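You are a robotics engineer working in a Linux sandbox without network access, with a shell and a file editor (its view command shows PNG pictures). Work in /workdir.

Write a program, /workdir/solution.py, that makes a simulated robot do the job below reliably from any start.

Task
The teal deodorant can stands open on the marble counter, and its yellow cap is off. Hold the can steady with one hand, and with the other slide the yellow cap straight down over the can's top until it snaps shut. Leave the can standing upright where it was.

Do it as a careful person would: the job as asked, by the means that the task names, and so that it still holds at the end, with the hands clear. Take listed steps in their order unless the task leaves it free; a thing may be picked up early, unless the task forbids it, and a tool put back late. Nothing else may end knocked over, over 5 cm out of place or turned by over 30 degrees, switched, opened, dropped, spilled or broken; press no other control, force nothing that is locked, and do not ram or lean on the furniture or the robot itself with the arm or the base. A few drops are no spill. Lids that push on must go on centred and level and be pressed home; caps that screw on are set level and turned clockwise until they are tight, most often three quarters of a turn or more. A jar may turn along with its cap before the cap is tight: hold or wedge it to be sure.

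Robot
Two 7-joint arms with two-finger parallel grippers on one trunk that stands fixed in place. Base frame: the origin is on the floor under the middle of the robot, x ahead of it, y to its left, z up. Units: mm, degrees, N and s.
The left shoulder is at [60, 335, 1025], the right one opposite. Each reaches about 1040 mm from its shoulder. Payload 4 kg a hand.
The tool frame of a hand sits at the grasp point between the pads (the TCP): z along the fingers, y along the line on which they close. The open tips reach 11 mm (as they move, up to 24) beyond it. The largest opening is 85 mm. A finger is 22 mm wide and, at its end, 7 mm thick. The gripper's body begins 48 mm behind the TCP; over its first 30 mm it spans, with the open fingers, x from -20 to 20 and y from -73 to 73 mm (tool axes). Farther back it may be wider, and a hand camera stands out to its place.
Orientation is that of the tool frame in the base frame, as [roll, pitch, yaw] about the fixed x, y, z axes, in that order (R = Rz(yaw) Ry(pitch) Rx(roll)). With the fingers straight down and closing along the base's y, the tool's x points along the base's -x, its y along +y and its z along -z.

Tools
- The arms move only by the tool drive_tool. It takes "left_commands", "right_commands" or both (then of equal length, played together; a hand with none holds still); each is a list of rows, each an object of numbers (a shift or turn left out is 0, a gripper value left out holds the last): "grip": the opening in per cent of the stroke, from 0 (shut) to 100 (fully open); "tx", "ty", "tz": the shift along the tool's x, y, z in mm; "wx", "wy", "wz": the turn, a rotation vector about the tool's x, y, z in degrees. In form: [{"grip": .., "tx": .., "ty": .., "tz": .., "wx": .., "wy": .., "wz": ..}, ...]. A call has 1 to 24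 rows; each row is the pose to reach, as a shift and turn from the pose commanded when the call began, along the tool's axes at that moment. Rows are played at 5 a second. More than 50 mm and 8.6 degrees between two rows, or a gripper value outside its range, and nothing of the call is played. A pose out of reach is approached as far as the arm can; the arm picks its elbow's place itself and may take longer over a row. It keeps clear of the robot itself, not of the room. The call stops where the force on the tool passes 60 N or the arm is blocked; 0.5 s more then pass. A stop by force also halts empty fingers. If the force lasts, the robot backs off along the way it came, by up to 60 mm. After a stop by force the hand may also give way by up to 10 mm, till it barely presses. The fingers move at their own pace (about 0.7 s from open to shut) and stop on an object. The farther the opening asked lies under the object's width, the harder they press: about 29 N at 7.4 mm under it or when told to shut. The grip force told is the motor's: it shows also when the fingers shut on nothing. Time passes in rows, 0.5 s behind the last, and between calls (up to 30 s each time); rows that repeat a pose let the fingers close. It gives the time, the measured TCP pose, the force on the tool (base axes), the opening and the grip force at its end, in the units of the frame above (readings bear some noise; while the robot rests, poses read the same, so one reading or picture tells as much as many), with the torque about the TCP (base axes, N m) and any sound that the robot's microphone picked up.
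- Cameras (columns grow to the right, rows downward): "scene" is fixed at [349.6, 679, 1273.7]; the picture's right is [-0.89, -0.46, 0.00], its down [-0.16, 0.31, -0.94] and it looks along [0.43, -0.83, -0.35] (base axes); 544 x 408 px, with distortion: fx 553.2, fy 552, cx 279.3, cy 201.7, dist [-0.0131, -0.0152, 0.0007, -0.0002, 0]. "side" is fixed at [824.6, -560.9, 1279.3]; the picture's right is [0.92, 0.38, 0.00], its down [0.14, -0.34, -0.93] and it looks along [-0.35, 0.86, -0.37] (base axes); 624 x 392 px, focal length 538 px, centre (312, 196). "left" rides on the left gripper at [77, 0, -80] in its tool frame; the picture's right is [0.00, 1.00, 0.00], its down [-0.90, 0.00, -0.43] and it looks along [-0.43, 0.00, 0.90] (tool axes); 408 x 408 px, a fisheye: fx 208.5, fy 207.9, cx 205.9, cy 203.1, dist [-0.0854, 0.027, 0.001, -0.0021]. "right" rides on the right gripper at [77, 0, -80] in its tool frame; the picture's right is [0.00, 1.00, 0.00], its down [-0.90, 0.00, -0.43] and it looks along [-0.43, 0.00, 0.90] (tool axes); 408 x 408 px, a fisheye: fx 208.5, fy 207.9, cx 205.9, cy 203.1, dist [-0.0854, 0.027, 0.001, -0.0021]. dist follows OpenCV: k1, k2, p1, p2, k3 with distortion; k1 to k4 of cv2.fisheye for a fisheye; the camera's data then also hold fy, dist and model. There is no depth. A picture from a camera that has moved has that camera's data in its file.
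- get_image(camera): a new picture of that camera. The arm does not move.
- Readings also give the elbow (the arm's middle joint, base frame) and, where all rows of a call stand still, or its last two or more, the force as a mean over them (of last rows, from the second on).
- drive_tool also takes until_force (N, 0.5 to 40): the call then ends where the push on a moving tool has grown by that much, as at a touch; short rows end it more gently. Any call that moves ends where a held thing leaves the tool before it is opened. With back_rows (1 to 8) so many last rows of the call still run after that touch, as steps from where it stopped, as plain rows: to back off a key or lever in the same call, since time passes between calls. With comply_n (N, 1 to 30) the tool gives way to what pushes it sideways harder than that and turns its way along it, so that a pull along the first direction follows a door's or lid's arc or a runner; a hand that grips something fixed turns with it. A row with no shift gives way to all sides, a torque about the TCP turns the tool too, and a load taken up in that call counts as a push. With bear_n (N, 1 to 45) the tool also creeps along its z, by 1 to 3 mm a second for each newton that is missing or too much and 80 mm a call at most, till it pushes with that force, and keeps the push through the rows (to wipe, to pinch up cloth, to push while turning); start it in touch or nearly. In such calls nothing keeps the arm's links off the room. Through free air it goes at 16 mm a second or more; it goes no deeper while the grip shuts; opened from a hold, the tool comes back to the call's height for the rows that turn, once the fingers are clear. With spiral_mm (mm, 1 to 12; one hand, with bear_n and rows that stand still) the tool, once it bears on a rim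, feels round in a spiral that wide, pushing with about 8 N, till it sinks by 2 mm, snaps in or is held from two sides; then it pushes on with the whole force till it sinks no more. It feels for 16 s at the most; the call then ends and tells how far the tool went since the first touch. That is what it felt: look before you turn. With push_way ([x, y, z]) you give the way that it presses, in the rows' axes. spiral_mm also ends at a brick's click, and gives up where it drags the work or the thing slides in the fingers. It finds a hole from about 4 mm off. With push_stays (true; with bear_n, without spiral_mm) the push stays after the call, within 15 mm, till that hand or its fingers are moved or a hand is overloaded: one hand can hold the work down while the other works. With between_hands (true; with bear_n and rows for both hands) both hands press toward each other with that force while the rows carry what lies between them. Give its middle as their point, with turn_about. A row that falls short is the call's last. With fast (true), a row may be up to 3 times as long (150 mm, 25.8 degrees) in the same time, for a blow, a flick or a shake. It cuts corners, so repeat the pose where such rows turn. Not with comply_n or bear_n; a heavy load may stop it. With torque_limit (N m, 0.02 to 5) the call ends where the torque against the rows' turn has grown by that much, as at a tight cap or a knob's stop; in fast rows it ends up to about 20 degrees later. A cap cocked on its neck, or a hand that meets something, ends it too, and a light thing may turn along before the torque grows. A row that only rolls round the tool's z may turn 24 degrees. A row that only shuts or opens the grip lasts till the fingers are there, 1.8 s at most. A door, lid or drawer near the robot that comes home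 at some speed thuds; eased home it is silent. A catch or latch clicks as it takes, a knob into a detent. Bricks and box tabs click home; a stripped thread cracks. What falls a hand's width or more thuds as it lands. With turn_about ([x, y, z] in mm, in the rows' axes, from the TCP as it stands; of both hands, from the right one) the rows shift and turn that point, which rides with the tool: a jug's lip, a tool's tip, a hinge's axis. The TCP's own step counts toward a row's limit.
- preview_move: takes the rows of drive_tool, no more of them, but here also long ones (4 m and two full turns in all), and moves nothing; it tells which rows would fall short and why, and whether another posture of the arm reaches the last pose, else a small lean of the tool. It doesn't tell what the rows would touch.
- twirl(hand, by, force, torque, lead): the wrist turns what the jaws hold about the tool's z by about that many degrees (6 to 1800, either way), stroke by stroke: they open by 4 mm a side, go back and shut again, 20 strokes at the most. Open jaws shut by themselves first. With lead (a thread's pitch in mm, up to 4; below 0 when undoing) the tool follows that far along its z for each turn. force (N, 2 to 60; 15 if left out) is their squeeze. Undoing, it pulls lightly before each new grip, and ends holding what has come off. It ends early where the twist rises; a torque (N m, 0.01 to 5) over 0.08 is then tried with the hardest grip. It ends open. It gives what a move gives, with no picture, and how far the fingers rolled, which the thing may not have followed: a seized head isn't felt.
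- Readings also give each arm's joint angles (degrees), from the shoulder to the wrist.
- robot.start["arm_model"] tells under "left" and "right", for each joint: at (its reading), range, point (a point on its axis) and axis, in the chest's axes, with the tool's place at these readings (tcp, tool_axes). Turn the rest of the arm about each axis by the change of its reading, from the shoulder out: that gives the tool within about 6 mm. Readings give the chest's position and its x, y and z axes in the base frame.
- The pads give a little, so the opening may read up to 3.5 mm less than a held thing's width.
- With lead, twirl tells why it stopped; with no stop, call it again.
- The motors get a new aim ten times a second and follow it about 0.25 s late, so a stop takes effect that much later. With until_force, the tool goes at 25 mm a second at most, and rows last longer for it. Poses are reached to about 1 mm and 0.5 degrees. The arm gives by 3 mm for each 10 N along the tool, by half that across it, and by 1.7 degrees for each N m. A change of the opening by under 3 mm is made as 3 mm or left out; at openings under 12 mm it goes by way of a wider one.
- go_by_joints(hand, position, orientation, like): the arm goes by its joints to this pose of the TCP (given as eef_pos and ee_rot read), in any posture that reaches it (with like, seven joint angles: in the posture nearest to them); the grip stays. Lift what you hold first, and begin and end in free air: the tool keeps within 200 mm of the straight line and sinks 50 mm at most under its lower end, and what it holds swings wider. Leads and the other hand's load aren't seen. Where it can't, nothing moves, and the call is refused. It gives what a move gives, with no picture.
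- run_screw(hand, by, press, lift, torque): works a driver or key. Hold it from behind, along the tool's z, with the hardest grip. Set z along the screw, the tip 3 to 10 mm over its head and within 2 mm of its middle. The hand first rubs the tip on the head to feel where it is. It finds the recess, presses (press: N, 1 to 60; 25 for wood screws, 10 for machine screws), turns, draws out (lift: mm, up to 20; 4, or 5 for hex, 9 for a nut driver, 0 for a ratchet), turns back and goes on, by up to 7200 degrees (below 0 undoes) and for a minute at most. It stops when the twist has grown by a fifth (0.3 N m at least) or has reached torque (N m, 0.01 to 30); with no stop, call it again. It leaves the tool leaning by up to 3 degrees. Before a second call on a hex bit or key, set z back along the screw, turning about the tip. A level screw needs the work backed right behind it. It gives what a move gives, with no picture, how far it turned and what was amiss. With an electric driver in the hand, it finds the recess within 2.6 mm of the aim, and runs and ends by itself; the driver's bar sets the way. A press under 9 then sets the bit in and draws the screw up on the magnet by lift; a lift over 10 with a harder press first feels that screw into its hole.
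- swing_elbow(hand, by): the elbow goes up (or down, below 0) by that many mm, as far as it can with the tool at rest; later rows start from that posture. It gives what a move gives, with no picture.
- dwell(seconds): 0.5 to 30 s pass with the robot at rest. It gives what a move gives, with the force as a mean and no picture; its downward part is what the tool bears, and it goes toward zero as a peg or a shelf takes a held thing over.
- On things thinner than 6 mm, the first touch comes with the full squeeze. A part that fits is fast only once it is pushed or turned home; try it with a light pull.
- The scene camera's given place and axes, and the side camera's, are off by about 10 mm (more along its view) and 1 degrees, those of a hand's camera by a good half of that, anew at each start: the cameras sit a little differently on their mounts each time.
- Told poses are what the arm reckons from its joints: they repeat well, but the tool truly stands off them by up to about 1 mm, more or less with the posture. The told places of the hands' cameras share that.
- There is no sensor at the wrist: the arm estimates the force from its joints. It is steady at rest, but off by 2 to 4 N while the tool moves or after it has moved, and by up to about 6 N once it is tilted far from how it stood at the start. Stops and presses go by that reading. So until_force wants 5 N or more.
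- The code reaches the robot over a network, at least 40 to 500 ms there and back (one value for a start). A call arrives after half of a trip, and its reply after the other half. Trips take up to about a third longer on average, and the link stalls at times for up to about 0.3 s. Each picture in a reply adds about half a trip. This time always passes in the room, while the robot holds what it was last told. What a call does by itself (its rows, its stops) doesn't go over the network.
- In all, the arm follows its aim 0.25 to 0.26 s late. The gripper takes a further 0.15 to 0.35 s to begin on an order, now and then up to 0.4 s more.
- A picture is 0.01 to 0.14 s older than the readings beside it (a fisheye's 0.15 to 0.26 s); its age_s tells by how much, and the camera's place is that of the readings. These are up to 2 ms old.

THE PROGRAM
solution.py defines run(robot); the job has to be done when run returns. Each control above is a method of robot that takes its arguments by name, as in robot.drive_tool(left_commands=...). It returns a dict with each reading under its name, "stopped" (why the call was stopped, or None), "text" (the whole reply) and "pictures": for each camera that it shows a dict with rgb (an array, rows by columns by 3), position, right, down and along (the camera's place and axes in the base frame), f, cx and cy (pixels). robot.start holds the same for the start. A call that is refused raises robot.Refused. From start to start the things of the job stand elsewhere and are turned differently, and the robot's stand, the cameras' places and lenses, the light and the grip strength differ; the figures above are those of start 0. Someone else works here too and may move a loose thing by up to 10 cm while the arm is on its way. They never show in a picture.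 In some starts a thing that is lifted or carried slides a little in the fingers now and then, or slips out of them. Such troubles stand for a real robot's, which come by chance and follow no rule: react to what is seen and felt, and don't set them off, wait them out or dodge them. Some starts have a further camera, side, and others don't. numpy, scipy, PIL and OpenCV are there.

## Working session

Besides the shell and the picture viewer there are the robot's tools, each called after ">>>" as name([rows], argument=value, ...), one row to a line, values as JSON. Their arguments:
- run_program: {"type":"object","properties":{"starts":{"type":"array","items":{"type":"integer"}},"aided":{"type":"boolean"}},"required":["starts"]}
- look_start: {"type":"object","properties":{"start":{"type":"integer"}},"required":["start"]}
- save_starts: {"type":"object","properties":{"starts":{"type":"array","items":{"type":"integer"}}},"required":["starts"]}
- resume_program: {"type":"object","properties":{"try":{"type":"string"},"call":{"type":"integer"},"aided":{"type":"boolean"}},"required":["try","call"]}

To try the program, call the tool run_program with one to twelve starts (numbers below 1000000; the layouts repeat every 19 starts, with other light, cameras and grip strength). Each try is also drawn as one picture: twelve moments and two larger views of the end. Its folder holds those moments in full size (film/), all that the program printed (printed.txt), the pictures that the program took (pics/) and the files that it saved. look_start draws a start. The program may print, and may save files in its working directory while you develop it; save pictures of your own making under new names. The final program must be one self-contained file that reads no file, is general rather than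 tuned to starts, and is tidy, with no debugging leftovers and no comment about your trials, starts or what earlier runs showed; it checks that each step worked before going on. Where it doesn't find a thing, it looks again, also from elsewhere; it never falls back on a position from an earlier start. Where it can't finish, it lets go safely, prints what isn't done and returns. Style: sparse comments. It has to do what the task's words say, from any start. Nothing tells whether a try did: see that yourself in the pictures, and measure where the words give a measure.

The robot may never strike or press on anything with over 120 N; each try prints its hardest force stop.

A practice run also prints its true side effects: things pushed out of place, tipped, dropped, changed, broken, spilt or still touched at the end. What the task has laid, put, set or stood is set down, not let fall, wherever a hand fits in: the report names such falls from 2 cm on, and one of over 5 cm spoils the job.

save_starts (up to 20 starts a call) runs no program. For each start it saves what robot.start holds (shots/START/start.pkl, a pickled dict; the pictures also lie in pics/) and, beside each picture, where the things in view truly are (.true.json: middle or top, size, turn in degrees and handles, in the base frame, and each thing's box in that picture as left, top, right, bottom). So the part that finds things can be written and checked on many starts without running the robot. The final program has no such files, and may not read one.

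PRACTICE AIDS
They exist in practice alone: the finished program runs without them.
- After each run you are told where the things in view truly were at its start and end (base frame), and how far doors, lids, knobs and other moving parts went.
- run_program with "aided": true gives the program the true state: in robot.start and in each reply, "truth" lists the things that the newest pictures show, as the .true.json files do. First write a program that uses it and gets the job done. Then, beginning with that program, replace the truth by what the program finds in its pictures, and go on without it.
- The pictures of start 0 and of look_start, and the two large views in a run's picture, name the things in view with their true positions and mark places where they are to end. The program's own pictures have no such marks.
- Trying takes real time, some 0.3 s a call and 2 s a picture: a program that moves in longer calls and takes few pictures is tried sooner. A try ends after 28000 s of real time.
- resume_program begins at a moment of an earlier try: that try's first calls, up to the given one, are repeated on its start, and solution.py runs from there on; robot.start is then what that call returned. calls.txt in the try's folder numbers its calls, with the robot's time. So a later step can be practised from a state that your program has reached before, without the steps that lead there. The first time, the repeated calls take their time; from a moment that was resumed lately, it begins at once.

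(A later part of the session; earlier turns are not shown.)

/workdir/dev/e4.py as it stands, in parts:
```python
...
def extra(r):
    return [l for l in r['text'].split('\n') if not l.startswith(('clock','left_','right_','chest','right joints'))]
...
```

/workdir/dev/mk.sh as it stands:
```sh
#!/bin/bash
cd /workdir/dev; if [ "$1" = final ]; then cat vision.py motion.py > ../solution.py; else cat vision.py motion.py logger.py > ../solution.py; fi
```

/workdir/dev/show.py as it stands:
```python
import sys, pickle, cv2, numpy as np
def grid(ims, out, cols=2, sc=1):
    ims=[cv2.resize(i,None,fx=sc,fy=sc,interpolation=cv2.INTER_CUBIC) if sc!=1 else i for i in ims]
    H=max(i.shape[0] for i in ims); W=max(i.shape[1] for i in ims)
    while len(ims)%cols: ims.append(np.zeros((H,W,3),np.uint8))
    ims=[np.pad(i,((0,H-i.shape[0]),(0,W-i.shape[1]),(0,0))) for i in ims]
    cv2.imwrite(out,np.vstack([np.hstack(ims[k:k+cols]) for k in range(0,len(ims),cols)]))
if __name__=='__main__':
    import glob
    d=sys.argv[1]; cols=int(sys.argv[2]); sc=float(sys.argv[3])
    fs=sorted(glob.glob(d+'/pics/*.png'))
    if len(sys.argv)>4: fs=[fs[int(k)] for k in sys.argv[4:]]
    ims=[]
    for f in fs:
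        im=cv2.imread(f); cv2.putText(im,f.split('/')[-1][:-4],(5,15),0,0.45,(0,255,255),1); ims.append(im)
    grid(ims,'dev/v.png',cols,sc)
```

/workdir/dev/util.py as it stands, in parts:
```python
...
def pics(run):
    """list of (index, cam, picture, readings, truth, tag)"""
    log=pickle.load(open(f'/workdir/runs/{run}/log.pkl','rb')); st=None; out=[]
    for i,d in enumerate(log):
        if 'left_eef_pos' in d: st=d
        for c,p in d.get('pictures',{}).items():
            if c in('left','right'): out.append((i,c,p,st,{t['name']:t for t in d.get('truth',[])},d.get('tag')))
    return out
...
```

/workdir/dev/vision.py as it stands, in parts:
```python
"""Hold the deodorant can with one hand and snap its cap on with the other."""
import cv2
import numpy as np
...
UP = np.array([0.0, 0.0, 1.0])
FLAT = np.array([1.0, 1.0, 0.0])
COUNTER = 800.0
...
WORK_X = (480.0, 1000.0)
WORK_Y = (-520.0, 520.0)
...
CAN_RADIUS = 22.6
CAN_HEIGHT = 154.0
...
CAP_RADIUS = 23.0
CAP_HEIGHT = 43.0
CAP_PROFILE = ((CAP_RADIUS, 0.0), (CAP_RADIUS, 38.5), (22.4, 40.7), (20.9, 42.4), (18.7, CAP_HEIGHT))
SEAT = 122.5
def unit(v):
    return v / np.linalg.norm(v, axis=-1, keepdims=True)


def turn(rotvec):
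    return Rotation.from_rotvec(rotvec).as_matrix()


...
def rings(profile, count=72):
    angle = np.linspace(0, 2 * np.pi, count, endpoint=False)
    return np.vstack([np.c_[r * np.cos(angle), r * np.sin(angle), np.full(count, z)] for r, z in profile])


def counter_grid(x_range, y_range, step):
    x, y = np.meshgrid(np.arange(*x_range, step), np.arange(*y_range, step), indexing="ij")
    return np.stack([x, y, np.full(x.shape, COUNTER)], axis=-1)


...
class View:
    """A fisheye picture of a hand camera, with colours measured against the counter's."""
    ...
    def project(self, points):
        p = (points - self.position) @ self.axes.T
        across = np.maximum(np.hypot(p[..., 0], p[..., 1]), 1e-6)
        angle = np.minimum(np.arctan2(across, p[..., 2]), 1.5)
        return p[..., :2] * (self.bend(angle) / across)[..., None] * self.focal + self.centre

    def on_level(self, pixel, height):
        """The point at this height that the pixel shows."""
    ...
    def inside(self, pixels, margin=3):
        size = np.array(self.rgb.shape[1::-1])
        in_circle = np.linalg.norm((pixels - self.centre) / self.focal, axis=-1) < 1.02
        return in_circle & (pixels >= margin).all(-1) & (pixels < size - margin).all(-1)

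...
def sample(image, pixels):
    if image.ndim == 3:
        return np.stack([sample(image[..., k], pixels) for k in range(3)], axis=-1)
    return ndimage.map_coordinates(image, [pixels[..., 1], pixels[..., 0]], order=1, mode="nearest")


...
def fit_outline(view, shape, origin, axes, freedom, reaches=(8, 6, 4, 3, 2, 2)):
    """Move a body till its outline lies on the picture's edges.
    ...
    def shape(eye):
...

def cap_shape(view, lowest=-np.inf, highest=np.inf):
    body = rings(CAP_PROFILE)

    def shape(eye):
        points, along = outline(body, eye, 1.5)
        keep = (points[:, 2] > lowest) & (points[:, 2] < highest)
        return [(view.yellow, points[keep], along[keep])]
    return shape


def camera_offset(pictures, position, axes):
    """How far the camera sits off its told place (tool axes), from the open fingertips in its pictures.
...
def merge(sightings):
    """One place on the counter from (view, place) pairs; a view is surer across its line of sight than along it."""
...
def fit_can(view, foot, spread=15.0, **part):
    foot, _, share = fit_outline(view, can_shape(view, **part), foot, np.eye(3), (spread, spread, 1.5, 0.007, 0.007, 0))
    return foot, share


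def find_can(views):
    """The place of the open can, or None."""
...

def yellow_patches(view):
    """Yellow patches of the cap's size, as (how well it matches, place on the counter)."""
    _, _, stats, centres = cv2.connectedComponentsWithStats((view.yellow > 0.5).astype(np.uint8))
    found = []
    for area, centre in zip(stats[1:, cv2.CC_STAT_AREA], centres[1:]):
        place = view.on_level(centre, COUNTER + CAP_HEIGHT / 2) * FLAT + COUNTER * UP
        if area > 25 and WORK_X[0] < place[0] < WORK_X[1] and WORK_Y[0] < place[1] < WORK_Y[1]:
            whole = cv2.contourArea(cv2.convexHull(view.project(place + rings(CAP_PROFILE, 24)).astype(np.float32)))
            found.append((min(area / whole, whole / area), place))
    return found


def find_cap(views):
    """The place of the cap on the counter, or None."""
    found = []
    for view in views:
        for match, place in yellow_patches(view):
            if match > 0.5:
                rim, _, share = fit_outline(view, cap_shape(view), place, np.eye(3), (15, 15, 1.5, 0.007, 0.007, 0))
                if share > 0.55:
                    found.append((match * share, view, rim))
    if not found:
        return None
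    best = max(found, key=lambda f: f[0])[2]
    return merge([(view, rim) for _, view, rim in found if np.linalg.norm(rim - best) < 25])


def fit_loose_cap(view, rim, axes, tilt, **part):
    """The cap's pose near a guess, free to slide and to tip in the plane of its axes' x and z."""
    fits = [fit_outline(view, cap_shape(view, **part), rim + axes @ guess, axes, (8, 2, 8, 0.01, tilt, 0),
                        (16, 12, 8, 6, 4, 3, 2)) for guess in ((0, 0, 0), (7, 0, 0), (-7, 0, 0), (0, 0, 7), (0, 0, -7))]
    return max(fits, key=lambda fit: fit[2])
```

View /workdir/dev/v.png

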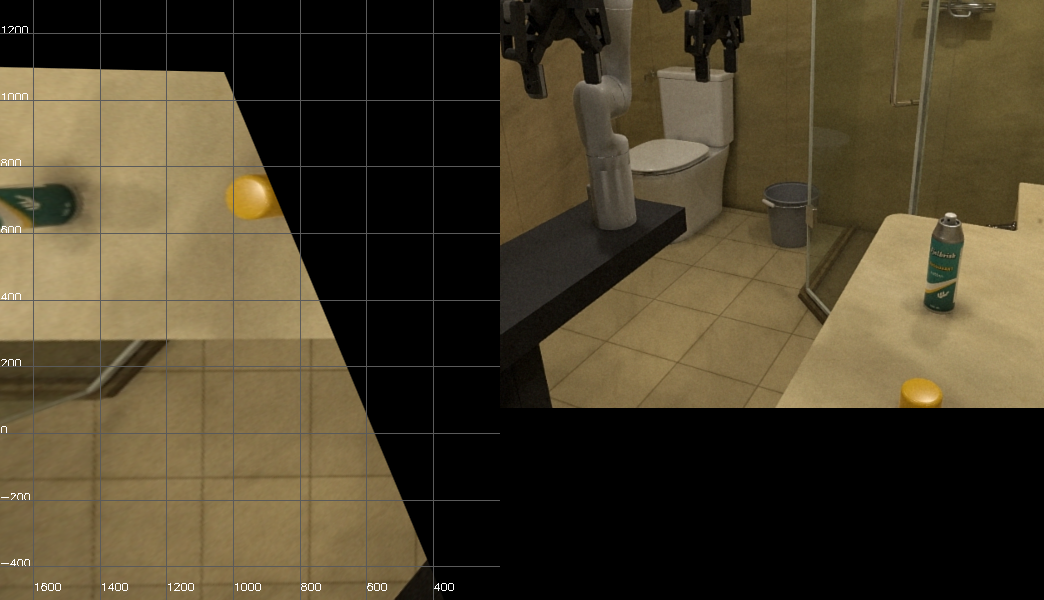

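```bash
cd /workdir/dev && cp vision.py vision_v2.py && python - <<'EOF'
s=open('vision.py').read()
s=s.replace('''def counter_grid(x_range, y_range, step):''','''# The ways from rim to top of a cap at rest: upright, upside down, or lying.
CAP_AXES = np.vstack([UP, -UP, rings([(1.0, 0.0)], 36)])


def counter_grid(x_range, y_range, step):''')
s=s.replace('''def cap_shape(view, lowest=-np.inf, highest=np.inf):
    body = rings(CAP_PROFILE)
''','''def cap_shape(view, axis=UP, lowest=-np.inf, highest=np.inf):
    """The cap's outline, over the point on the ground under its middle."""
    tipping = np.arccos(axis[2]) * unit(np.cross(UP, axis) + (1e-9, 0, 0))
    body = (rings(CAP_PROFILE) - CAP_HEIGHT / 2 * UP) @ turn(tipping).T
    body -= body[:, 2].min() * UP
''')
a=s.index('def yellow_patches'); b=s.index('def fit_loose_cap')
s=s[:a]+'''def yellow_patches(view):
    """Yellow patches of the cap's size, as (how well it matches, place on the counter)."""
    _, _, stats, centres = cv2.connectedComponentsWithStats((view.yellow > 0.5).astype(np.uint8))
    found = []
    for area, centre in zip(stats[1:, cv2.CC_STAT_AREA], centres[1:]):
        place = view.on_level(centre, COUNTER + CAP_HEIGHT / 2) * FLAT + COUNTER * UP
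        if area > 25 and WORK_X[0] < place[0] < WORK_X[1] and WORK_Y[0] < place[1] < WORK_Y[1]:
            whole = cv2.contourArea(cv2.convexHull(view.project(place + rings(CAP_PROFILE, 24)).astype(np.float32)))
            found.append((min(area / whole, whole / area), place))
    return [(match, place) for match, place in found if match > 0.5]


def cap_shading(eye, rays, axis):
    """How bright a cap with its middle at the origin is along these rays: lit from above, dark inside."""
    eye_along, rays_along = eye @ axis, rays @ axis + 1e-9
    eye_across, rays_across = eye - eye_along * axis, rays - rays_along[..., None] * axis
    square = (rays_across ** 2).sum(-1) + 1e-9
    to_axis = -(rays_across @ eye_across) / square
    chord = np.sqrt(np.maximum(to_axis ** 2 - (eye_across @ eye_across - CAP_RADIUS ** 2) / square, 0))
    to_middle, half = -eye_along / rays_along, CAP_HEIGHT / 2 / np.abs(rays_along)
    enter, leave = np.maximum(to_axis - chord, to_middle - half), np.minimum(to_axis + chord, to_middle + half)
    on_end = enter > to_axis - chord
    facing_up = np.where(on_end, axis[2], (eye_across[2] + enter * rays_across[..., 2]) / CAP_RADIUS)
    light = 0.67 + 0.18 * facing_up + 0.15 * (eye[2] + enter * rays[..., 2]) / CAP_RADIUS
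    return np.float32((enter < leave) * np.where(on_end & (eye_along < 0), 0.3, light))


def axis_scores(view, place):
    """How well the patch at this place matches the cap with each of CAP_AXES."""
    middle = place + CAP_HEIGHT / 2 * UP
    eye = view.position - middle
    across = unit(np.cross(UP, eye))
    steps = np.arange(-45, 45.1, 1.5)
    plane = steps[:, None, None] * unit(np.cross(eye, across)) + steps[:, None] * across
    seen = sample(view.colour[..., 0] - 0.9 * view.colour[..., 2], view.project(middle + plane))
    rays, blur = unit(plane - eye)[6:-6, 6:-6], max(0.7, np.linalg.norm(eye) / 350)
    matches = [cv2.matchTemplate(seen, cv2.GaussianBlur(cap_shading(eye, rays, axis), (0, 0), blur),
                                 cv2.TM_CCOEFF_NORMED).max() for axis in CAP_AXES]
    return -np.log(1 - np.square(matches))


def cap_axis(views):
    """The way from the resting cap's rim to its top, and whether it is plain if that is up or not."""
    total = np.zeros(len(CAP_AXES))
    for view in views:
        total += max((axis_scores(view, place) for _, place in yellow_patches(view)), key=np.max, default=0.0)
    return CAP_AXES[total.argmax()], abs(total[0] - total[1:].max()) > 0.5


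def find_cap(views, axis):
    """The place of the cap on the counter, or None."""
    found = []
    for view in views:
        for match, place in yellow_patches(view):
            place, _, share = fit_outline(view, cap_shape(view, axis), place, np.eye(3), (15, 15, 1.5, 0.007, 0.007, 0))
            if share > 0.55:
                found.append((match * share, view, place))
    if not found:
        return None
    best = max(found, key=lambda f: f[0])[2]
    return merge([(view, place) for _, view, place in found if np.linalg.norm(place - best) < 25])


'''+s[b:]+'''

def free_spots(views):
    """Places on the counter with nothing around them but marble and the cap."""
    grid = counter_grid(WORK_X, WORK_Y, 5.0)
    free = np.ones(grid.shape[:2], bool)
    for view in views:
        pixels = view.project(grid)
        marble = np.abs(np.log(sample(view.colour, pixels) + 0.02)).max(-1) < 0.38
        free &= view.inside(pixels) & (marble | (sample(view.yellow, pixels) > 0.3))
    return grid[5.0 * ndimage.distance_transform_edt(ndimage.binary_closing(free, iterations=5)) > 65]
'''
open('vision.py','w').write(s)
EOF
cat > motion.py <<'EOF'


# ---------------------------------------------------------------- hands

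WRIST = 309.0  # from the TCP back to the wrist's centre
STROKE = 85.0
CLEAR = COUNTER + 210.0  # at this height a hand, with the cap in it, passes over the can
CAP_GRASP, CAP_DIP = 27.0, 22.0
CAN_GRASP, CAN_DIP = 58.0, 5.0
SPREAD = 92.0  # between the headings of the two hands at the can
SQUEEZE = 34.0
HELD_GAP = (40.0, 52.0)
# The left hand's x, y, z, heading and dip; the right hand mirrors them.
LOOKOUTS = ((540.0, 330.0, 1060.0, -40.0, 20.0), (620.0, 170.0, 1080.0, -25.0, 22.0), (580.0, 290.0, 1070.0, -5.0, 20.0))


class Trouble(Exception):
    """A step has not worked."""


class DeadEnd(Trouble):
    """Trying again would not help."""


def frame(heading, dip, roll=0.0):
    """Tool axes with the fingers towards heading and dip degrees below level, the camera on top."""
    level = np.array([[0.0, 0.0, 1.0], [0.0, -1.0, 0.0], [1.0, 0.0, 0.0]])
    return Rotation.from_euler("ZYX", [heading, dip, roll], degrees=True).as_matrix() @ level


def ahead(heading):
    return frame(heading, 0.0)[:, 2]


def heading_of(way):
    return np.degrees(np.arctan2(way[1], way[0]))


class Hand:
    def __init__(self, job, name):
        self.job, self.name = job, name
        self.side = 1 if name == "left" else -1
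        self.shoulder = np.array([60.0, 335.0 * self.side, 1025.0])
        self.offset = np.zeros(3)  # of the camera from its told place, in tool axes
        self.white = None

    def reading(self, key):
        return np.array(self.job.readings[f"{self.name}_{key}"], float)

    @property
    def position(self):
        return self.reading("eef_pos")

    @property
    def axes(self):
        return Rotation.from_euler("xyz", self.reading("ee_rot"), degrees=True).as_matrix()

    @property
    def heading(self):
        return heading_of(np.cross(UP, self.axes[:, 1]))

    @property
    def holds(self):
        return HELD_GAP[0] < self.reading("finger_gap") < HELD_GAP[1]

    def drive(self, rows):
        return self.job.call("drive_tool", **{f"{self.name}_commands": rows})

    def go(self, position, axes, step):
        """Go in a straight line, easing in and out, at most step mm a row."""
        shift = (position - self.position) @ self.axes
        twist = Rotation.from_matrix(self.axes.T @ axes).as_rotvec(degrees=True)
        count = min(24, int(1.6 * max(np.linalg.norm(shift) / step, np.linalg.norm(twist) / 7.0)) + 1)
        parts = (1 - np.cos(np.pi * np.arange(1, count + 1) / count)) / 2
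        return self.drive([dict(zip(("tx", "ty", "tz", "wx", "wy", "wz"), map(float, np.r_[shift, twist] * part)))
                           for part in parts])

    def move(self, position, axes=None, step=40.0, slack=4.0):
        """Go through free air and make sure to arrive."""
        axes = self.axes if axes is None else axes
        for _ in range(3):
            stopped = self.go(position, axes, step)["stopped"]
            if stopped:
                raise Trouble(f"the {self.name} hand was {stopped}")
            off = np.linalg.norm(self.position - position)
            if off < 1.5 and Rotation.from_matrix(self.axes.T @ axes).magnitude() < 0.015:
                return
        if off > slack:
            raise Trouble(f"the {self.name} hand fell {off:.0f} mm short")

    def grip(self, opening):
        self.drive([{"grip": 100.0 * opening / STROKE}] * 3)

    def rise(self):
        if self.position[2] < CLEAR - 5:
            self.move(self.position * FLAT + CLEAR * UP, slack=25.0)

    def hover(self, place, heading):
        """Go behind and above a place, from where the hand sees it and comes down to it."""
        back = np.clip(np.linalg.norm((place - self.shoulder) * FLAT) - 560, 50, 150)
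        self.move(place * FLAT - back * ahead(heading) + CLEAR * UP, frame(heading, CAP_DIP), slack=25.0)

    def withdraw(self):
        """Let go, rise straight up and draw back with open fingers."""
        place, heading, gap = self.position, self.heading, self.reading("finger_gap")
        if gap > STROKE - 5 and place[2] > CLEAR - 30:
            return
        if gap < 63:
            self.grip(68.0)
        self.rise()
        self.hover(place, heading)
        self.grip(STROKE)

    def picture(self):
        return self.job.call("get_image", camera=self.name)["pictures"][self.name]

    def look(self):
        return View(self.picture(), self.axes @ self.offset, self.white)

    def lookout(self, number=0):
        x, y, z, heading, dip = LOOKOUTS[number]
        return np.array([x, y * self.side, z]), frame(heading * self.side, dip)

    def unfold(self):
        """Swing from the posture at rest to the lookout, the camera on top."""
        midway = np.array([680.0, 430.0 * self.side, 1125.0]), frame(16.0 * self.side, 35.0, 108.0 * self.side)
        for (position, axes), like in ((midway, [-10, 15, -5, 104, 48, 15, 55]),
                                       (self.lookout(), [-40, 19, -5, 126, 93, -63, -42])):
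            orientation = Rotation.from_matrix(axes).as_euler("xyz", degrees=True)
            with suppress(Trouble):
                self.job.call("go_by_joints", hand=self.name, position=position.tolist(),
                              orientation=orientation.tolist(), like=like)
        self.move(*self.lookout())

    def calibrate(self, earlier):
        picture = self.picture()
        self.white = View(picture).white
        offset = camera_offset([earlier, picture], self.position, self.axes)
        if offset is not None:
            self.offset = offset

    def strain(self, position, heading, dip):
        """How ill a pose suits this arm; from about 10 on it is hard to reach."""
        wrist = position - WRIST * frame(heading, dip)[:, 2]
        reach = np.linalg.norm(wrist - self.shoulder)
        sideways = wrist[1] - 150 * ahead(heading)[1]
        return ((max(reach - 620, 0) / 55) ** 4 + (max(345 - reach, 0) / 12) ** 2
                + (max(abs(sideways) - 500, 0) / 60) ** 2 + (max(-sideways - 530, 0) / 10) ** 2  # a wall is on the right
                + ((heading - heading_of(position - self.shoulder)) / 50) ** 2 + (max(abs(heading) - 50, 0) / 20) ** 2)


def footprint(place, heading, half_width=75.0):
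    """Points that cover, seen from above, a hand that has come to place along heading."""
    back = np.r_[-20:60:10, 60:450:25]
    width = np.interp(back, (-20, 5, 40), (half_width - 23, half_width - 19, half_width))
    side = width * np.linspace(-1, 1, 7)[:, None]
    return (place - back[:, None] * ahead(heading) + side[..., None] * ahead(heading + 90)).reshape(-1, 3)[:, :2]


def plan_pick(hand, cap, axis, obstacles):
    """The cost and the heading of the best way for this hand to take the cap by its wall, clear of these points."""
    return min((hand.strain(cap + CAP_GRASP * UP, heading, CAP_DIP)
                + (max(36 - cdist(footprint(cap, heading), obstacles).min(), 0) / 10) ** 3
                + abs(5 * axis @ ahead(heading + 90)) ** 3, heading)
               for heading in range(-85, 86, 5))


def plan_meeting(capper, holder, can):
    """The cost and the two headings of the best way for the hands to meet at the can."""
    headings = [(-capper.side * angle, capper.side * (SPREAD - angle)) for angle in range(0, 91, 3)]
    return min((capper.strain(can * FLAT + CLEAR * UP, over, CAP_DIP)
                + holder.strain(can + CAN_GRASP * UP, beside, CAN_DIP), over, beside) for over, beside in headings)


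# ---------------------------------------------------------------- the job

class Job:
    def __init__(self, robot):
        self.robot, self.readings = robot, dict(robot.start)
        self.hands = self.holder, self.capper = Hand(self, "left"), Hand(self, "right")
        self.can = self.cap = None  # places on the counter
        self.axis = UP  # of the cap as it rests there
        self.over = self.beside = self.pick = 0.0  # headings: capper at the can, holder at the can, capper at the cap
        self.held = False
        self.carried = None  # the cap's rim and axes in the capper's tool frame
        self.watched = None  # the rim as the capper's own camera saw it
        self.snapped = False

    @property
    def upright(self):
        return self.axis[2] > 0.5

    def call(self, control, **arguments):
        try:
            reply = getattr(self.robot, control)(**arguments)
        except self.robot.Refused as refusal:
            raise Trouble(f"{control} was refused ({refusal})") from refusal
        self.readings.update(reply)
        self.snapped |= any(line.startswith("heard") and "snap" in line for line in reply["text"].splitlines())
        return reply

    # looking

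    def search(self):
        """Find the can and the cap, from further lookouts if need be; gives the views."""
        views = []
        for number in range(len(LOOKOUTS)):
            for hand in self.hands:
                hand.move(*hand.lookout(number))
            views += [hand.look() for hand in self.hands]
            self.axis, sure = cap_axis(views)
            self.can, self.cap = find_can(views), find_cap(views, self.axis)
            if sure and self.can is not None and self.cap is not None:
                break
        if self.can is None or self.cap is None:
            raise DeadEnd(f"the {'can' if self.can is None else 'cap'} isn't in sight on the counter")
        return views

    def unmoved(self, wanted):
        """Look with both hands; tells whether the things that stand free are still where they were."""
        views = [hand.look() for hand in self.hands]
        same = True
        for name, place in (("can", None if self.held else find_can(views)),
                            ("cap", None if self.carried else find_cap(views, self.axis))):
            if place is not None:
                same &= np.linalg.norm(place - getattr(self, name)) < 15
                setattr(self, name, place)
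            elif name == wanted:
                raise Trouble(f"the {name} has gone out of sight")
        return same

    def cap_on_can(self):
        fits = [fit_outline(view, cap_shape(view), self.can + SEAT * UP, np.eye(3), (4, 4, 4, 0.05, 0.05, 0))
                for view in (self.capper.look(), self.holder.look())]
        return any(share > 0.6 and np.linalg.norm(rim - self.can - SEAT * UP) < 8 and axes[2, 2] > 0.985
                   for rim, axes, share in fits)

    # taking hold

    def obstacles(self, beside=None):
        """The can's footprint, with that of a hand at it along this heading."""
        can = (self.can + rings([(CAN_RADIUS, 0.0)], 16))[:, :2]
        return can if beside is None else np.vstack([can, footprint(self.can, beside, 62.0)])

    def choose_roles(self):
        """Settle which hand does what; tells whether the can may be held while the cap is taken."""
        plans = []
        for capper, holder in (self.hands[::-1], self.hands):
            cost, over, beside = plan_meeting(capper, holder, self.can)
            for can_first in (True, False):
                pick = plan_pick(capper, self.cap, UP, self.obstacles(beside if can_first else None))[0]
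                liking = 0.3 * (capper.side > 0) + 1.0 * (not can_first)
                plans.append((cost + pick + liking, capper, holder, over, beside, can_first))
        _, self.capper, self.holder, self.over, self.beside, can_first = min(plans, key=lambda plan: plan[0])
        return can_first

    def close_in(self, hand, name, height, axes):
        """Come to the thing along the fingers, looking on the way; draws back if something has been moved."""
        for back in (100.0, 50.0, 0.0):
            if not self.unmoved(name):
                hand.rise()
                return False
            hand.move(getattr(self, name) + height * UP - back * axes[:, 2], axes, 15.0 + back / 5)
        return True

    def hold_can(self):
        capper, holder = self.capper, self.holder
        for _ in range(4):
            _, self.over, self.beside = plan_meeting(capper, holder, self.can)
            if self.carried:
                self.bring_cap()
            else:
                capper.hover(self.can, self.over)
            holder.hover(self.can, self.beside)
            if self.close_in(holder, "can", CAN_GRASP, frame(self.beside, CAN_DIP)):
                break
        else:
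            raise Trouble("the can doesn't stay in place")
        if fit_can(holder.look(), self.can, 4.0, lowest=50.0)[1] < 0.3:
            raise Trouble("the can isn't between the fingers")
        holder.grip(SQUEEZE)
        if not holder.holds:
            raise Trouble("the fingers have missed the can")
        self.held = True
        sightings = [(view, *fit_can(view, self.can, 4.0, lowest=50.0)) for view in (holder.look(), capper.look())]
        if min(share for _, _, share in sightings) < 0.3:
            raise Trouble("the can doesn't stand upright in the fingers")
        self.can = merge([sighting[:2] for sighting in sightings])
        holder.offset = holder.offset + (self.can - sightings[0][1]) @ holder.axes

    def take_cap(self):
        capper = self.capper
        for _ in range(4):
            cost, self.pick = plan_pick(capper, self.cap, self.axis, self.obstacles(self.beside if self.held else None))
            if cost > (14 if self.held else 24):
                raise Trouble("the hand has no room to take the cap")
            capper.hover(self.cap, self.pick)
            if self.close_in(capper, "cap", CAP_GRASP, frame(self.pick, CAP_DIP)):
                break
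        else:
            raise Trouble("the cap doesn't stay in place")
        self.carried = (-CAP_GRASP * UP) @ capper.axes, capper.axes.T @ turn(np.radians(self.pick) * UP)
        if self.upright and np.linalg.norm(self.watch_cap() - self.carried[0]) > 8:
            raise Trouble("the cap isn't between the fingers")
        capper.grip(SQUEEZE)
        if not capper.holds:
            raise Trouble("the fingers have missed the cap")
        if self.upright:
            self.watched = self.watch_cap()

    # carrying

    def cap_pose(self):
        rim, axes = self.carried
        return self.capper.position + self.capper.axes @ rim, self.capper.axes @ axes

    def tool_for(self, rim, heading):
        """The tool's pose that has the carried cap level with its rim here."""
        axes = turn(np.radians(heading) * UP) @ self.carried[1].T
        return rim - axes @ self.carried[0], axes

    def watch_cap(self):
        """Where the carrying hand's camera sees the cap's rim, in the tool frame."""
        rim, _, share = fit_loose_cap(self.capper.look(), *self.cap_pose(), 0.0, lowest=35.0)
        if share < 0.35:
            raise Trouble("the cap isn't where the fingers should have it")
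        return (rim - self.capper.position) @ self.capper.axes

    def check_cap(self):
        """Make sure that the cap is still in the fingers, and follow it if it has slid."""
        if not self.capper.holds:
            raise Trouble("the cap has slipped out of the fingers")
        seen = self.watch_cap()
        slide = (seen - self.watched) * (1, 0, 1)
        if np.linalg.norm(slide) > 3:
            self.carried, self.watched = (self.carried[0] + slide, self.carried[1]), seen

    def carry(self, place, heading):
        """Carry the cap to over this place on the counter, low if nothing is in the way."""
        rim, now = self.cap_pose()[0], self.capper.heading
        swept = np.vstack([footprint(rim + part * (place - rim), now + part * (heading - now), 62.0)
                           for part in np.linspace(0, 1, 12)])
        free = cdist(swept, self.obstacles(self.beside if self.held else None)).min() > 15
        height = max(COUNTER + (25.0 if free else CAN_HEIGHT + 30), rim[2])
        for point, way in ((rim, now), (place, heading)):
            self.capper.move(*self.tool_for(point * FLAT + height * UP, way), 30.0, slack=10.0)

    def bring_cap(self):
        self.carry(self.can - 100 * ahead(self.over), self.over)

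    def tumble_cap(self, spots):
        """Tip a cap that doesn't stand on its rim a quarter turn forwards, on one of these free spots."""
        self.capper, self.holder = sorted(
            self.hands, key=lambda hand: plan_pick(hand, self.cap, self.axis, self.obstacles())[0])
        capper = self.capper
        spots = spots[np.abs(spots[:, 1] - self.can[1]) > 170]
        remote = np.linalg.norm(spots - capper.shoulder * FLAT - 655 * ahead(-12 * capper.side) - COUNTER * UP, axis=1)
        if remote.min(initial=np.inf) > 250:
            raise DeadEnd("the cap has tipped over, and there is no room to stand it up")
        spot = spots[remote.argmin()]
        heading = heading_of(spot - capper.shoulder)
        self.take_cap()
        self.carry(spot, heading)
        for height, dip in ((55.0, CAP_DIP), (55.0, 90.0), (34.0, 90.0)):
            capper.move(spot + height * UP, frame(heading, dip), 20.0)
        self.carried = None
        capper.withdraw()

    # capping

    def sight_cap(self):
        """Measure the cap against the can with the holding hand's camera; gives its offset and its tilt."""
        self.check_cap()
        rim, axes, share = fit_loose_cap(self.holder.look(), *self.cap_pose(), 0.15, highest=16.0)
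        if share < 0.35:
            raise Trouble("the cap's rim isn't in sight over the can")
        in_tool = (rim - self.capper.position) @ self.capper.axes * (1, 0.5, 1)  # the pads centre the cap
        self.carried = in_tool, self.capper.axes.T @ axes
        rim, axes = self.cap_pose()
        return rim - self.can, np.degrees(np.arccos(min(axes[2, 2], 1.0)))

    def lower_cap(self):
        capper = self.capper
        capper.move(*self.tool_for(self.can + (CAN_HEIGHT + 16) * UP - 65 * ahead(self.over), self.over), 30.0)
        self.check_cap()
        for height in (CAN_HEIGHT + 16, CAN_HEIGHT + 2, SEAT + 22, SEAT + 12, SEAT + 4):
            for _ in range(3):
                capper.go(*self.tool_for(self.can + height * UP, self.over), 18.0 if height > CAN_HEIGHT else 6.0)
                if self.snapped:
                    return
                off, tilt = self.sight_cap()
                if np.linalg.norm(off[:2]) < 2.5 and abs(off[2] - height) < 3 and tilt < 3.5:
                    break
            else:
                raise Trouble("the cap doesn't go straight over the can")

    def press(self, limit, travel):
        """Push straight down in small steps till the snap, the force limit or the end of the travel; then ease off."""
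        capper = self.capper
        start, idle, told = capper.position[2], capper.reading("contact_force")[2], 0.0
        while not self.snapped and told < travel + 2 * limit:
            capper.go(capper.position - 3 * UP, capper.axes, 5.0)
            told += 3
            if capper.reading("contact_force")[2] - idle > limit or start - capper.position[2] > travel:
                break
        capper.go(capper.position + (told - (start - capper.position[2])) * UP, capper.axes, 5.0)

    def press_from_above(self):
        """Press the cap's top with the shut fingertips."""
        capper = self.capper
        axes = frame(self.over, CAP_DIP)
        above = self.can + (SEAT + CAP_HEIGHT + 12) * UP - axes @ (-11.0, 0.0, 20.0)
        capper.grip(0.0)
        capper.move(above * FLAT + CLEAR * UP, axes)
        capper.move(above, axes, 10.0)
        self.press(36.0, 22.0)
        capper.withdraw()

    def cap_can(self):
        self.snapped = False
        if self.choose_roles():
            self.hold_can()
            self.take_cap()
            self.bring_cap()
        else:
            self.take_cap()
            self.hold_can()
        try:
            self.lower_cap()
            self.press(24.0, 11.0)
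        except Trouble as trouble:
            print(f"Trouble: {trouble}.")
        self.release_cap()
        for _ in range(2):
            if not self.snapped and self.cap_on_can():
                self.press_from_above()
        self.let_go()
        if not self.cap_on_can():
            raise Trouble("the cap doesn't sit on the can")
        if not self.snapped:
            raise DeadEnd("the cap sits on the can, but no snap was heard")

    # letting go

    def release_cap(self):
        """Leave the cap on the can if it is over its top, else stand it where it was taken."""
        capper = self.capper
        if self.carried and capper.holds:
            off = self.cap_pose()[0] - self.can
            if np.linalg.norm(off[:2]) < 40 and off[2] > SEAT + 15:
                capper.rise()
            if np.linalg.norm(off[:2]) > 40 or off[2] > SEAT + 15:
                self.carry(self.cap, self.pick)
                position, axes = self.tool_for(self.cap + UP, self.pick)
                position[2] = max(position[2], COUNTER + CAP_GRASP - 3)
                capper.move(position, axes, 20.0)
        self.carried = None
        capper.withdraw()

    def let_go(self):
        self.release_cap()
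        self.holder.withdraw()
        self.held = False

    def work(self):
        for hand in self.hands:
            hand.unfold()
        for hand in self.hands:
            hand.calibrate(self.robot.start["pictures"][hand.name])
        for _ in range(10):
            try:
                self.let_go()
                views = self.search()
                if self.upright:
                    return self.cap_can()
                self.tumble_cap(free_spots(views[:2]))
            except DeadEnd:
                raise
            except Trouble as trouble:
                print(f"Starting over: {trouble}.")
        raise DeadEnd("the cap isn't on the can")


def run(robot):
    job = Job(robot)
    try:
        job.work()
        print("Done: the cap has snapped shut.")
    except Trouble as trouble:
        with suppress(Trouble):
            job.let_go()
        print(f"Not done: {trouble}.")
EOF
sed -i 's/^import cv2$/from contextlib import suppress\n\nimport cv2/' vision.py
cat > logger.py <<'EOF'


import pickle, inspect, builtins, traceback
np.set_printoptions(precision=1, suppress=True, linewidth=200)
_run = run
_lines = []
def print(*a):
    _lines.append(" ".join(map(str, a)))

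def _short(v):
    if isinstance(v, (tuple, list)): return " ".join(map(_short, v))
    if isinstance(v, np.ndarray) and v.shape == (3, 3): return str(v[:, 2] * 57.3)
    if isinstance(v, (float, np.floating)): return f"{v:.2f}"
    return str(v)

def _wrap(owner, name, extra=lambda a, r: r):
    old = owner[name] if isinstance(owner, dict) else getattr(owner, name)
    def f(*a, **k):
        r = old(*a, **k)
        print(name, _short(extra(a, r)))
        return r
    owner.__setitem__(name, f) if isinstance(owner, dict) else setattr(owner, name, f)

for _n in ("find_can", "find_cap", "camera_offset", "cap_axis", "plan_pick", "plan_meeting", "fit_loose_cap"):
    _wrap(globals(), _n)
_wrap(Job, "choose_roles", lambda a, r: (a[0].capper.name, r))
_wrap(Job, "sight_cap")
_wrap(Job, "cap_on_can")
_wrap(Job, "tumble_cap", lambda a, r: a[0].capper.name)

class _Spy:
    def __init__(s, r):
        s.r = r; s.start = r.start; s.Refused = r.Refused
        s.log = [dict(r.start, tag="start", call="start")]
    def __getattr__(s, name):
        def f(**k):
            tag = ">".join(fr.function for fr in inspect.stack(0)[1:10][::-1] if fr.function not in ("call", "drive", "picture", "<listcomp>", "run", "work", "<module>", "main", "f", "_run_code", "_run_module_as_main", "run_path"))
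            try:
                r = getattr(s.r, name)(**k)
            except s.Refused as e:
                print("refused", name, e); raise
            s.log.append(dict(r, tag=tag, call=name, args=k))
            _lines.append(f"   #{len(s.log)-1} {name} {tag or '-'} {r.get('clock','')} {r.get('stopped') or ''} " + " ".join(l for l in r["text"].splitlines() if l.startswith("heard")))
            return r
        return f

def run(robot):
    spy = _Spy(robot)
    try:
        _run(spy)
    except BaseException:
        _lines.append(traceback.format_exc()); raise
    finally:
        pickle.dump(spy.log, open("log.pkl", "wb"))
        open("notes.txt", "w").write("\n".join(_lines) + "\n")
        builtins.print([l for l in _lines if not l.startswith("   #")][-1][:150])
EOF
cat > t17.py <<'EOF'
from util import *
from vision import *
np.set_printoptions(precision=2,suppress=True,linewidth=200)
M=[]
for d in sorted(glob.glob('/workdir/runs/01[0-3]_start*')):
    run=d.split('/')[-1]; P=[p for p in pics(run) if p[0]>0]
    for a,b in zip(P,P[1:]):
        if b[0]==a[0]+1 and a[1]=='left' and b[1]=='right' and ('search' in a[5] or run[:3]=='013' and abs(a[3]['right_eef_pos'][0]-540)<3) and 'lid' in a[4]|b[4]:
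            T=(a[4]|b[4])['lid']; vs=[View(a[2]),View(b[2])]
            tot=sum(max((axis_scores(v,p) for _,p in yellow_patches(v)),key=np.max,default=0.0) for v in vs)
            ax,sure=cap_axis(vs); c=find_cap(vs,ax); m=tot[0]-tot[1:].max()
            sp=free_spots(vs); t=np.array([700,-199,800]); s=sp[np.linalg.norm(sp-t,axis=1).argmin()]
            if T['tilt']>10 or m<0.9 or c is None or np.linalg.norm(s-t)>20: print(run,a[0],T['centre'],T['tilt'],ax,sure,round(m,2),c,'spot',s,'minx',sp[:,0].min())
            if T['tilt']<10: M.append(m)
print(len(M),np.sort(M)[:8])
EOF
python t17.py; python - <<'EOF'
import pickle
log=pickle.load(open('/workdir/runs/011_start35/log.pkl','rb'))
d=[d for d in log if d['call']=='get_image'][3]; print(d.keys(), repr(d['text'][:300]))
print(log[20].keys())
EOF
```

```text
010_start22 11 [810.0, -80.0, 821.0] 0 [0. 0. 1.] True 1.42 [817.29 -78.87 800.  ] spot [ 725. -200.  800.] minx 720.0
010_start23 11 [810.0, -80.0, 821.0] 0 [0. 0. 1.] False 0.3 [821.56 -72.82 800.  ] spot [ 725. -200.  800.] minx 725.0
010_start24 11 [760.0, -80.0, 821.0] 0 [0. 0. 1.] False 0.41 [763.82 -79.41 800.  ] spot [ 680. -215.  800.] minx 665.0
010_start27 11 [760.0, -130.0, 821.0] 0 [0. 0. 1.] False 0.25 [ 773.42 -109.93  800.  ] spot [ 700. -200.  800.] minx 675.0
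010_start33 11 [810.0, -80.0, 821.0] 0 [0. 0. 1.] True 1.09 [809.86 -64.08 800.  ] spot [ 725. -200.  800.] minx 725.0
011_start37 11 [760.0, -130.0, 821.0] 0 [0. 0. 1.] True 0.82 [ 758.39 -128.31  800.  ] spot [ 700. -200.  800.] minx 665.0
011_start42 11 [810.0, -80.0, 821.0] 0 [0. 0. 1.] False 0.23 [815.89 -79.41 800.  ] spot [ 720. -200.  800.] minx 720.0
011_start43 11 [760.0, -80.0, 821.0] 0 [0. 0. 1.] False 0.5 [764.68 -75.51 800.  ] spot [ 700. -200.  800.] minx 665.0
011_start46 11 [760.0, -130.0, 821.0] 0 [0. 0. 1.] False 0.27 [ 756.7  -126.09  800.  ] spot [ 700. -200.  800.] minx 670.0
012_start2 11 [810.0, -80.0, 821.0] 0 [0. 0. 1.] True 1.0 [811.34 -75.5  800.  ] spot [ 720. -200.  800.] minx 715.0
012_start3 11 [810.0, -80.0, 821.0] 0 [0. 0. 1.] True 1.77 [820.39 -85.22 800.  ] spot [ 725. -200.  800.] minx 725.0
012_start3 34 [809.0, -81.0, 821.0] 0 [0. 0. 1.] True 1.76 [818.71 -85.66 800.  ] spot [ 725. -200.  800.] minx 725.0
012_start3 57 [806.0, -81.0, 821.0] 0 [0. 0. 1.] True 2.01 [816.04 -85.57 800.  ] spot [ 725. -200.  800.] minx 725.0
013_start17 50 [678.0, -316.0, 824.0] 90 [0.77 0.64 0.  ] True -2.24 [ 680.26 -320.27  800.  ] spot [ 700. -200.  800.] minx 670.0
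013_start3 7 [810.0, -80.0, 821.0] 0 [0. 0. 1.] True 1.41 [820.74 -85.75 800.  ] spot [ 725. -200.  800.] minx 725.0
013_start3 11 [810.0, -80.0, 821.0] 0 [0. 0. 1.] True 1.46 [820.19 -84.58 800.  ] spot [ 725. -200.  800.] minx 725.0
013_start3 13 [810.0, -80.0, 821.0] 0 [0. 0. 1.] True 1.43 [819.95 -84.43 800.  ] spot [ 725. -200.  800.] minx 725.0
013_start3 48 [739.0, -302.0, 824.0] 90 [1. 0. 0.] True -1.51 [ 746.13 -306.44  800.  ] spot [ 725. -200.  800.] minx 725.0
013_start3 84 [744.0, -280.0, 821.0] 180 [-0. -0. -1.] True -0.73 [ 752.06 -285.24  800.  ] spot [ 725. -200.  800.] minx 725.0
013_start3 117 [749.0, -278.0, 824.0] 90 [-0.98 -0.17  0.  ] True -1.21 [ 757.35 -282.59  800.  ] spot [ 725. -200.  800.] minx 720.0
48 [0.23 0.25 0.27 0.3  0.41 0.5  0.82 1.  ]
dict_keys(['stopped', 'text', 'taken', 'truth', 'pictures', 'tag', 'call', 'args']) 'taken'
dict_keys(['stopped', 'text', 'taken', 'truth', 'pictures', 'tag', 'call', 'args'])
```

```bash
cd /workdir/dev && cat > x_faults.py <<'EOF'


_once = set()
def _first(key):
    new = key not in _once
    _once.add(key)
    return new

_cap_axis = cap_axis
def cap_axis(views):
    axis, sure = _cap_axis(views)
    return axis, sure and (len(views) > 4 or "searched" in _once)

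_search = Job.search
def _fake_search(self):
    views = _search(self)
    if _first("searched"):
        rng = np.random.default_rng(int(self.robot.start["right_eef_pos"][0] * 10))
        self.can = self.can + 90 * ahead(rng.uniform(0, 360))
        self.cap = self.cap + 90 * ahead(rng.uniform(0, 360))
        print("FAKE", self.can, self.cap)
    return views
Job.search = _fake_search

_sight = Job.sight_cap
def _bad_sight(self):
    r = _sight(self)
    if r[0][2] < 150 and _first("sight"):
        raise Trouble("injected")
    return r
Job.sight_cap = _bad_sight

_press = Job.press
def _weak_press(self, limit, travel):
    return _press(self, 2.0 if _first("press") else limit, travel)
Job.press = _weak_press
EOF
cat > summ.py <<'EOF'
import sys,glob,re,pickle,numpy as np
for d in sorted(glob.glob(f'/workdir/runs/{sys.argv[1]}_start*'),key=lambda d:int(d.split('start')[-1])):
    L=[l.strip() for l in open(d+'/notes.txt')]
    log=pickle.load(open(d+'/log.pkl','rb')); S=[x for x in log if 'right_elbow' in x]
    ev=[l[:150] for l in L if re.match(r'Starting|Trouble|refused|Not |Traceback|camera_offset None|tumble|DROP|FAKE',l) or (l.startswith('#') and re.search('stopped|thud',l)) or (l.startswith('cap_axis') and '[0. 0. 1.]' not in l)]
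    P=[x for x in S if x['tag'].endswith('press>go')]; h='left' if P and 'left_commands' in P[0]['args'] else 'right'
    F=max([x[h+'_contact_force'][2] for x in P],default=0)
    print(d.split('start')[-1],[l[13:] for l in L if l.startswith('choose')],'looks',sum(l.startswith('cap_axis') for l in L),'sights',sum(l.startswith('sight') for l in L),'elbow',min(x['right_elbow'][1] for x in S),max(x['left_elbow'][1] for x in S),'press',len(P),F,'above' if any('above' in x['tag'] for x in S) else '',*['\n      '+e for e in ev])
EOF
cat vision.py motion.py x_faults.py logger.py > ../solution.py
```

```text
(no output)
```

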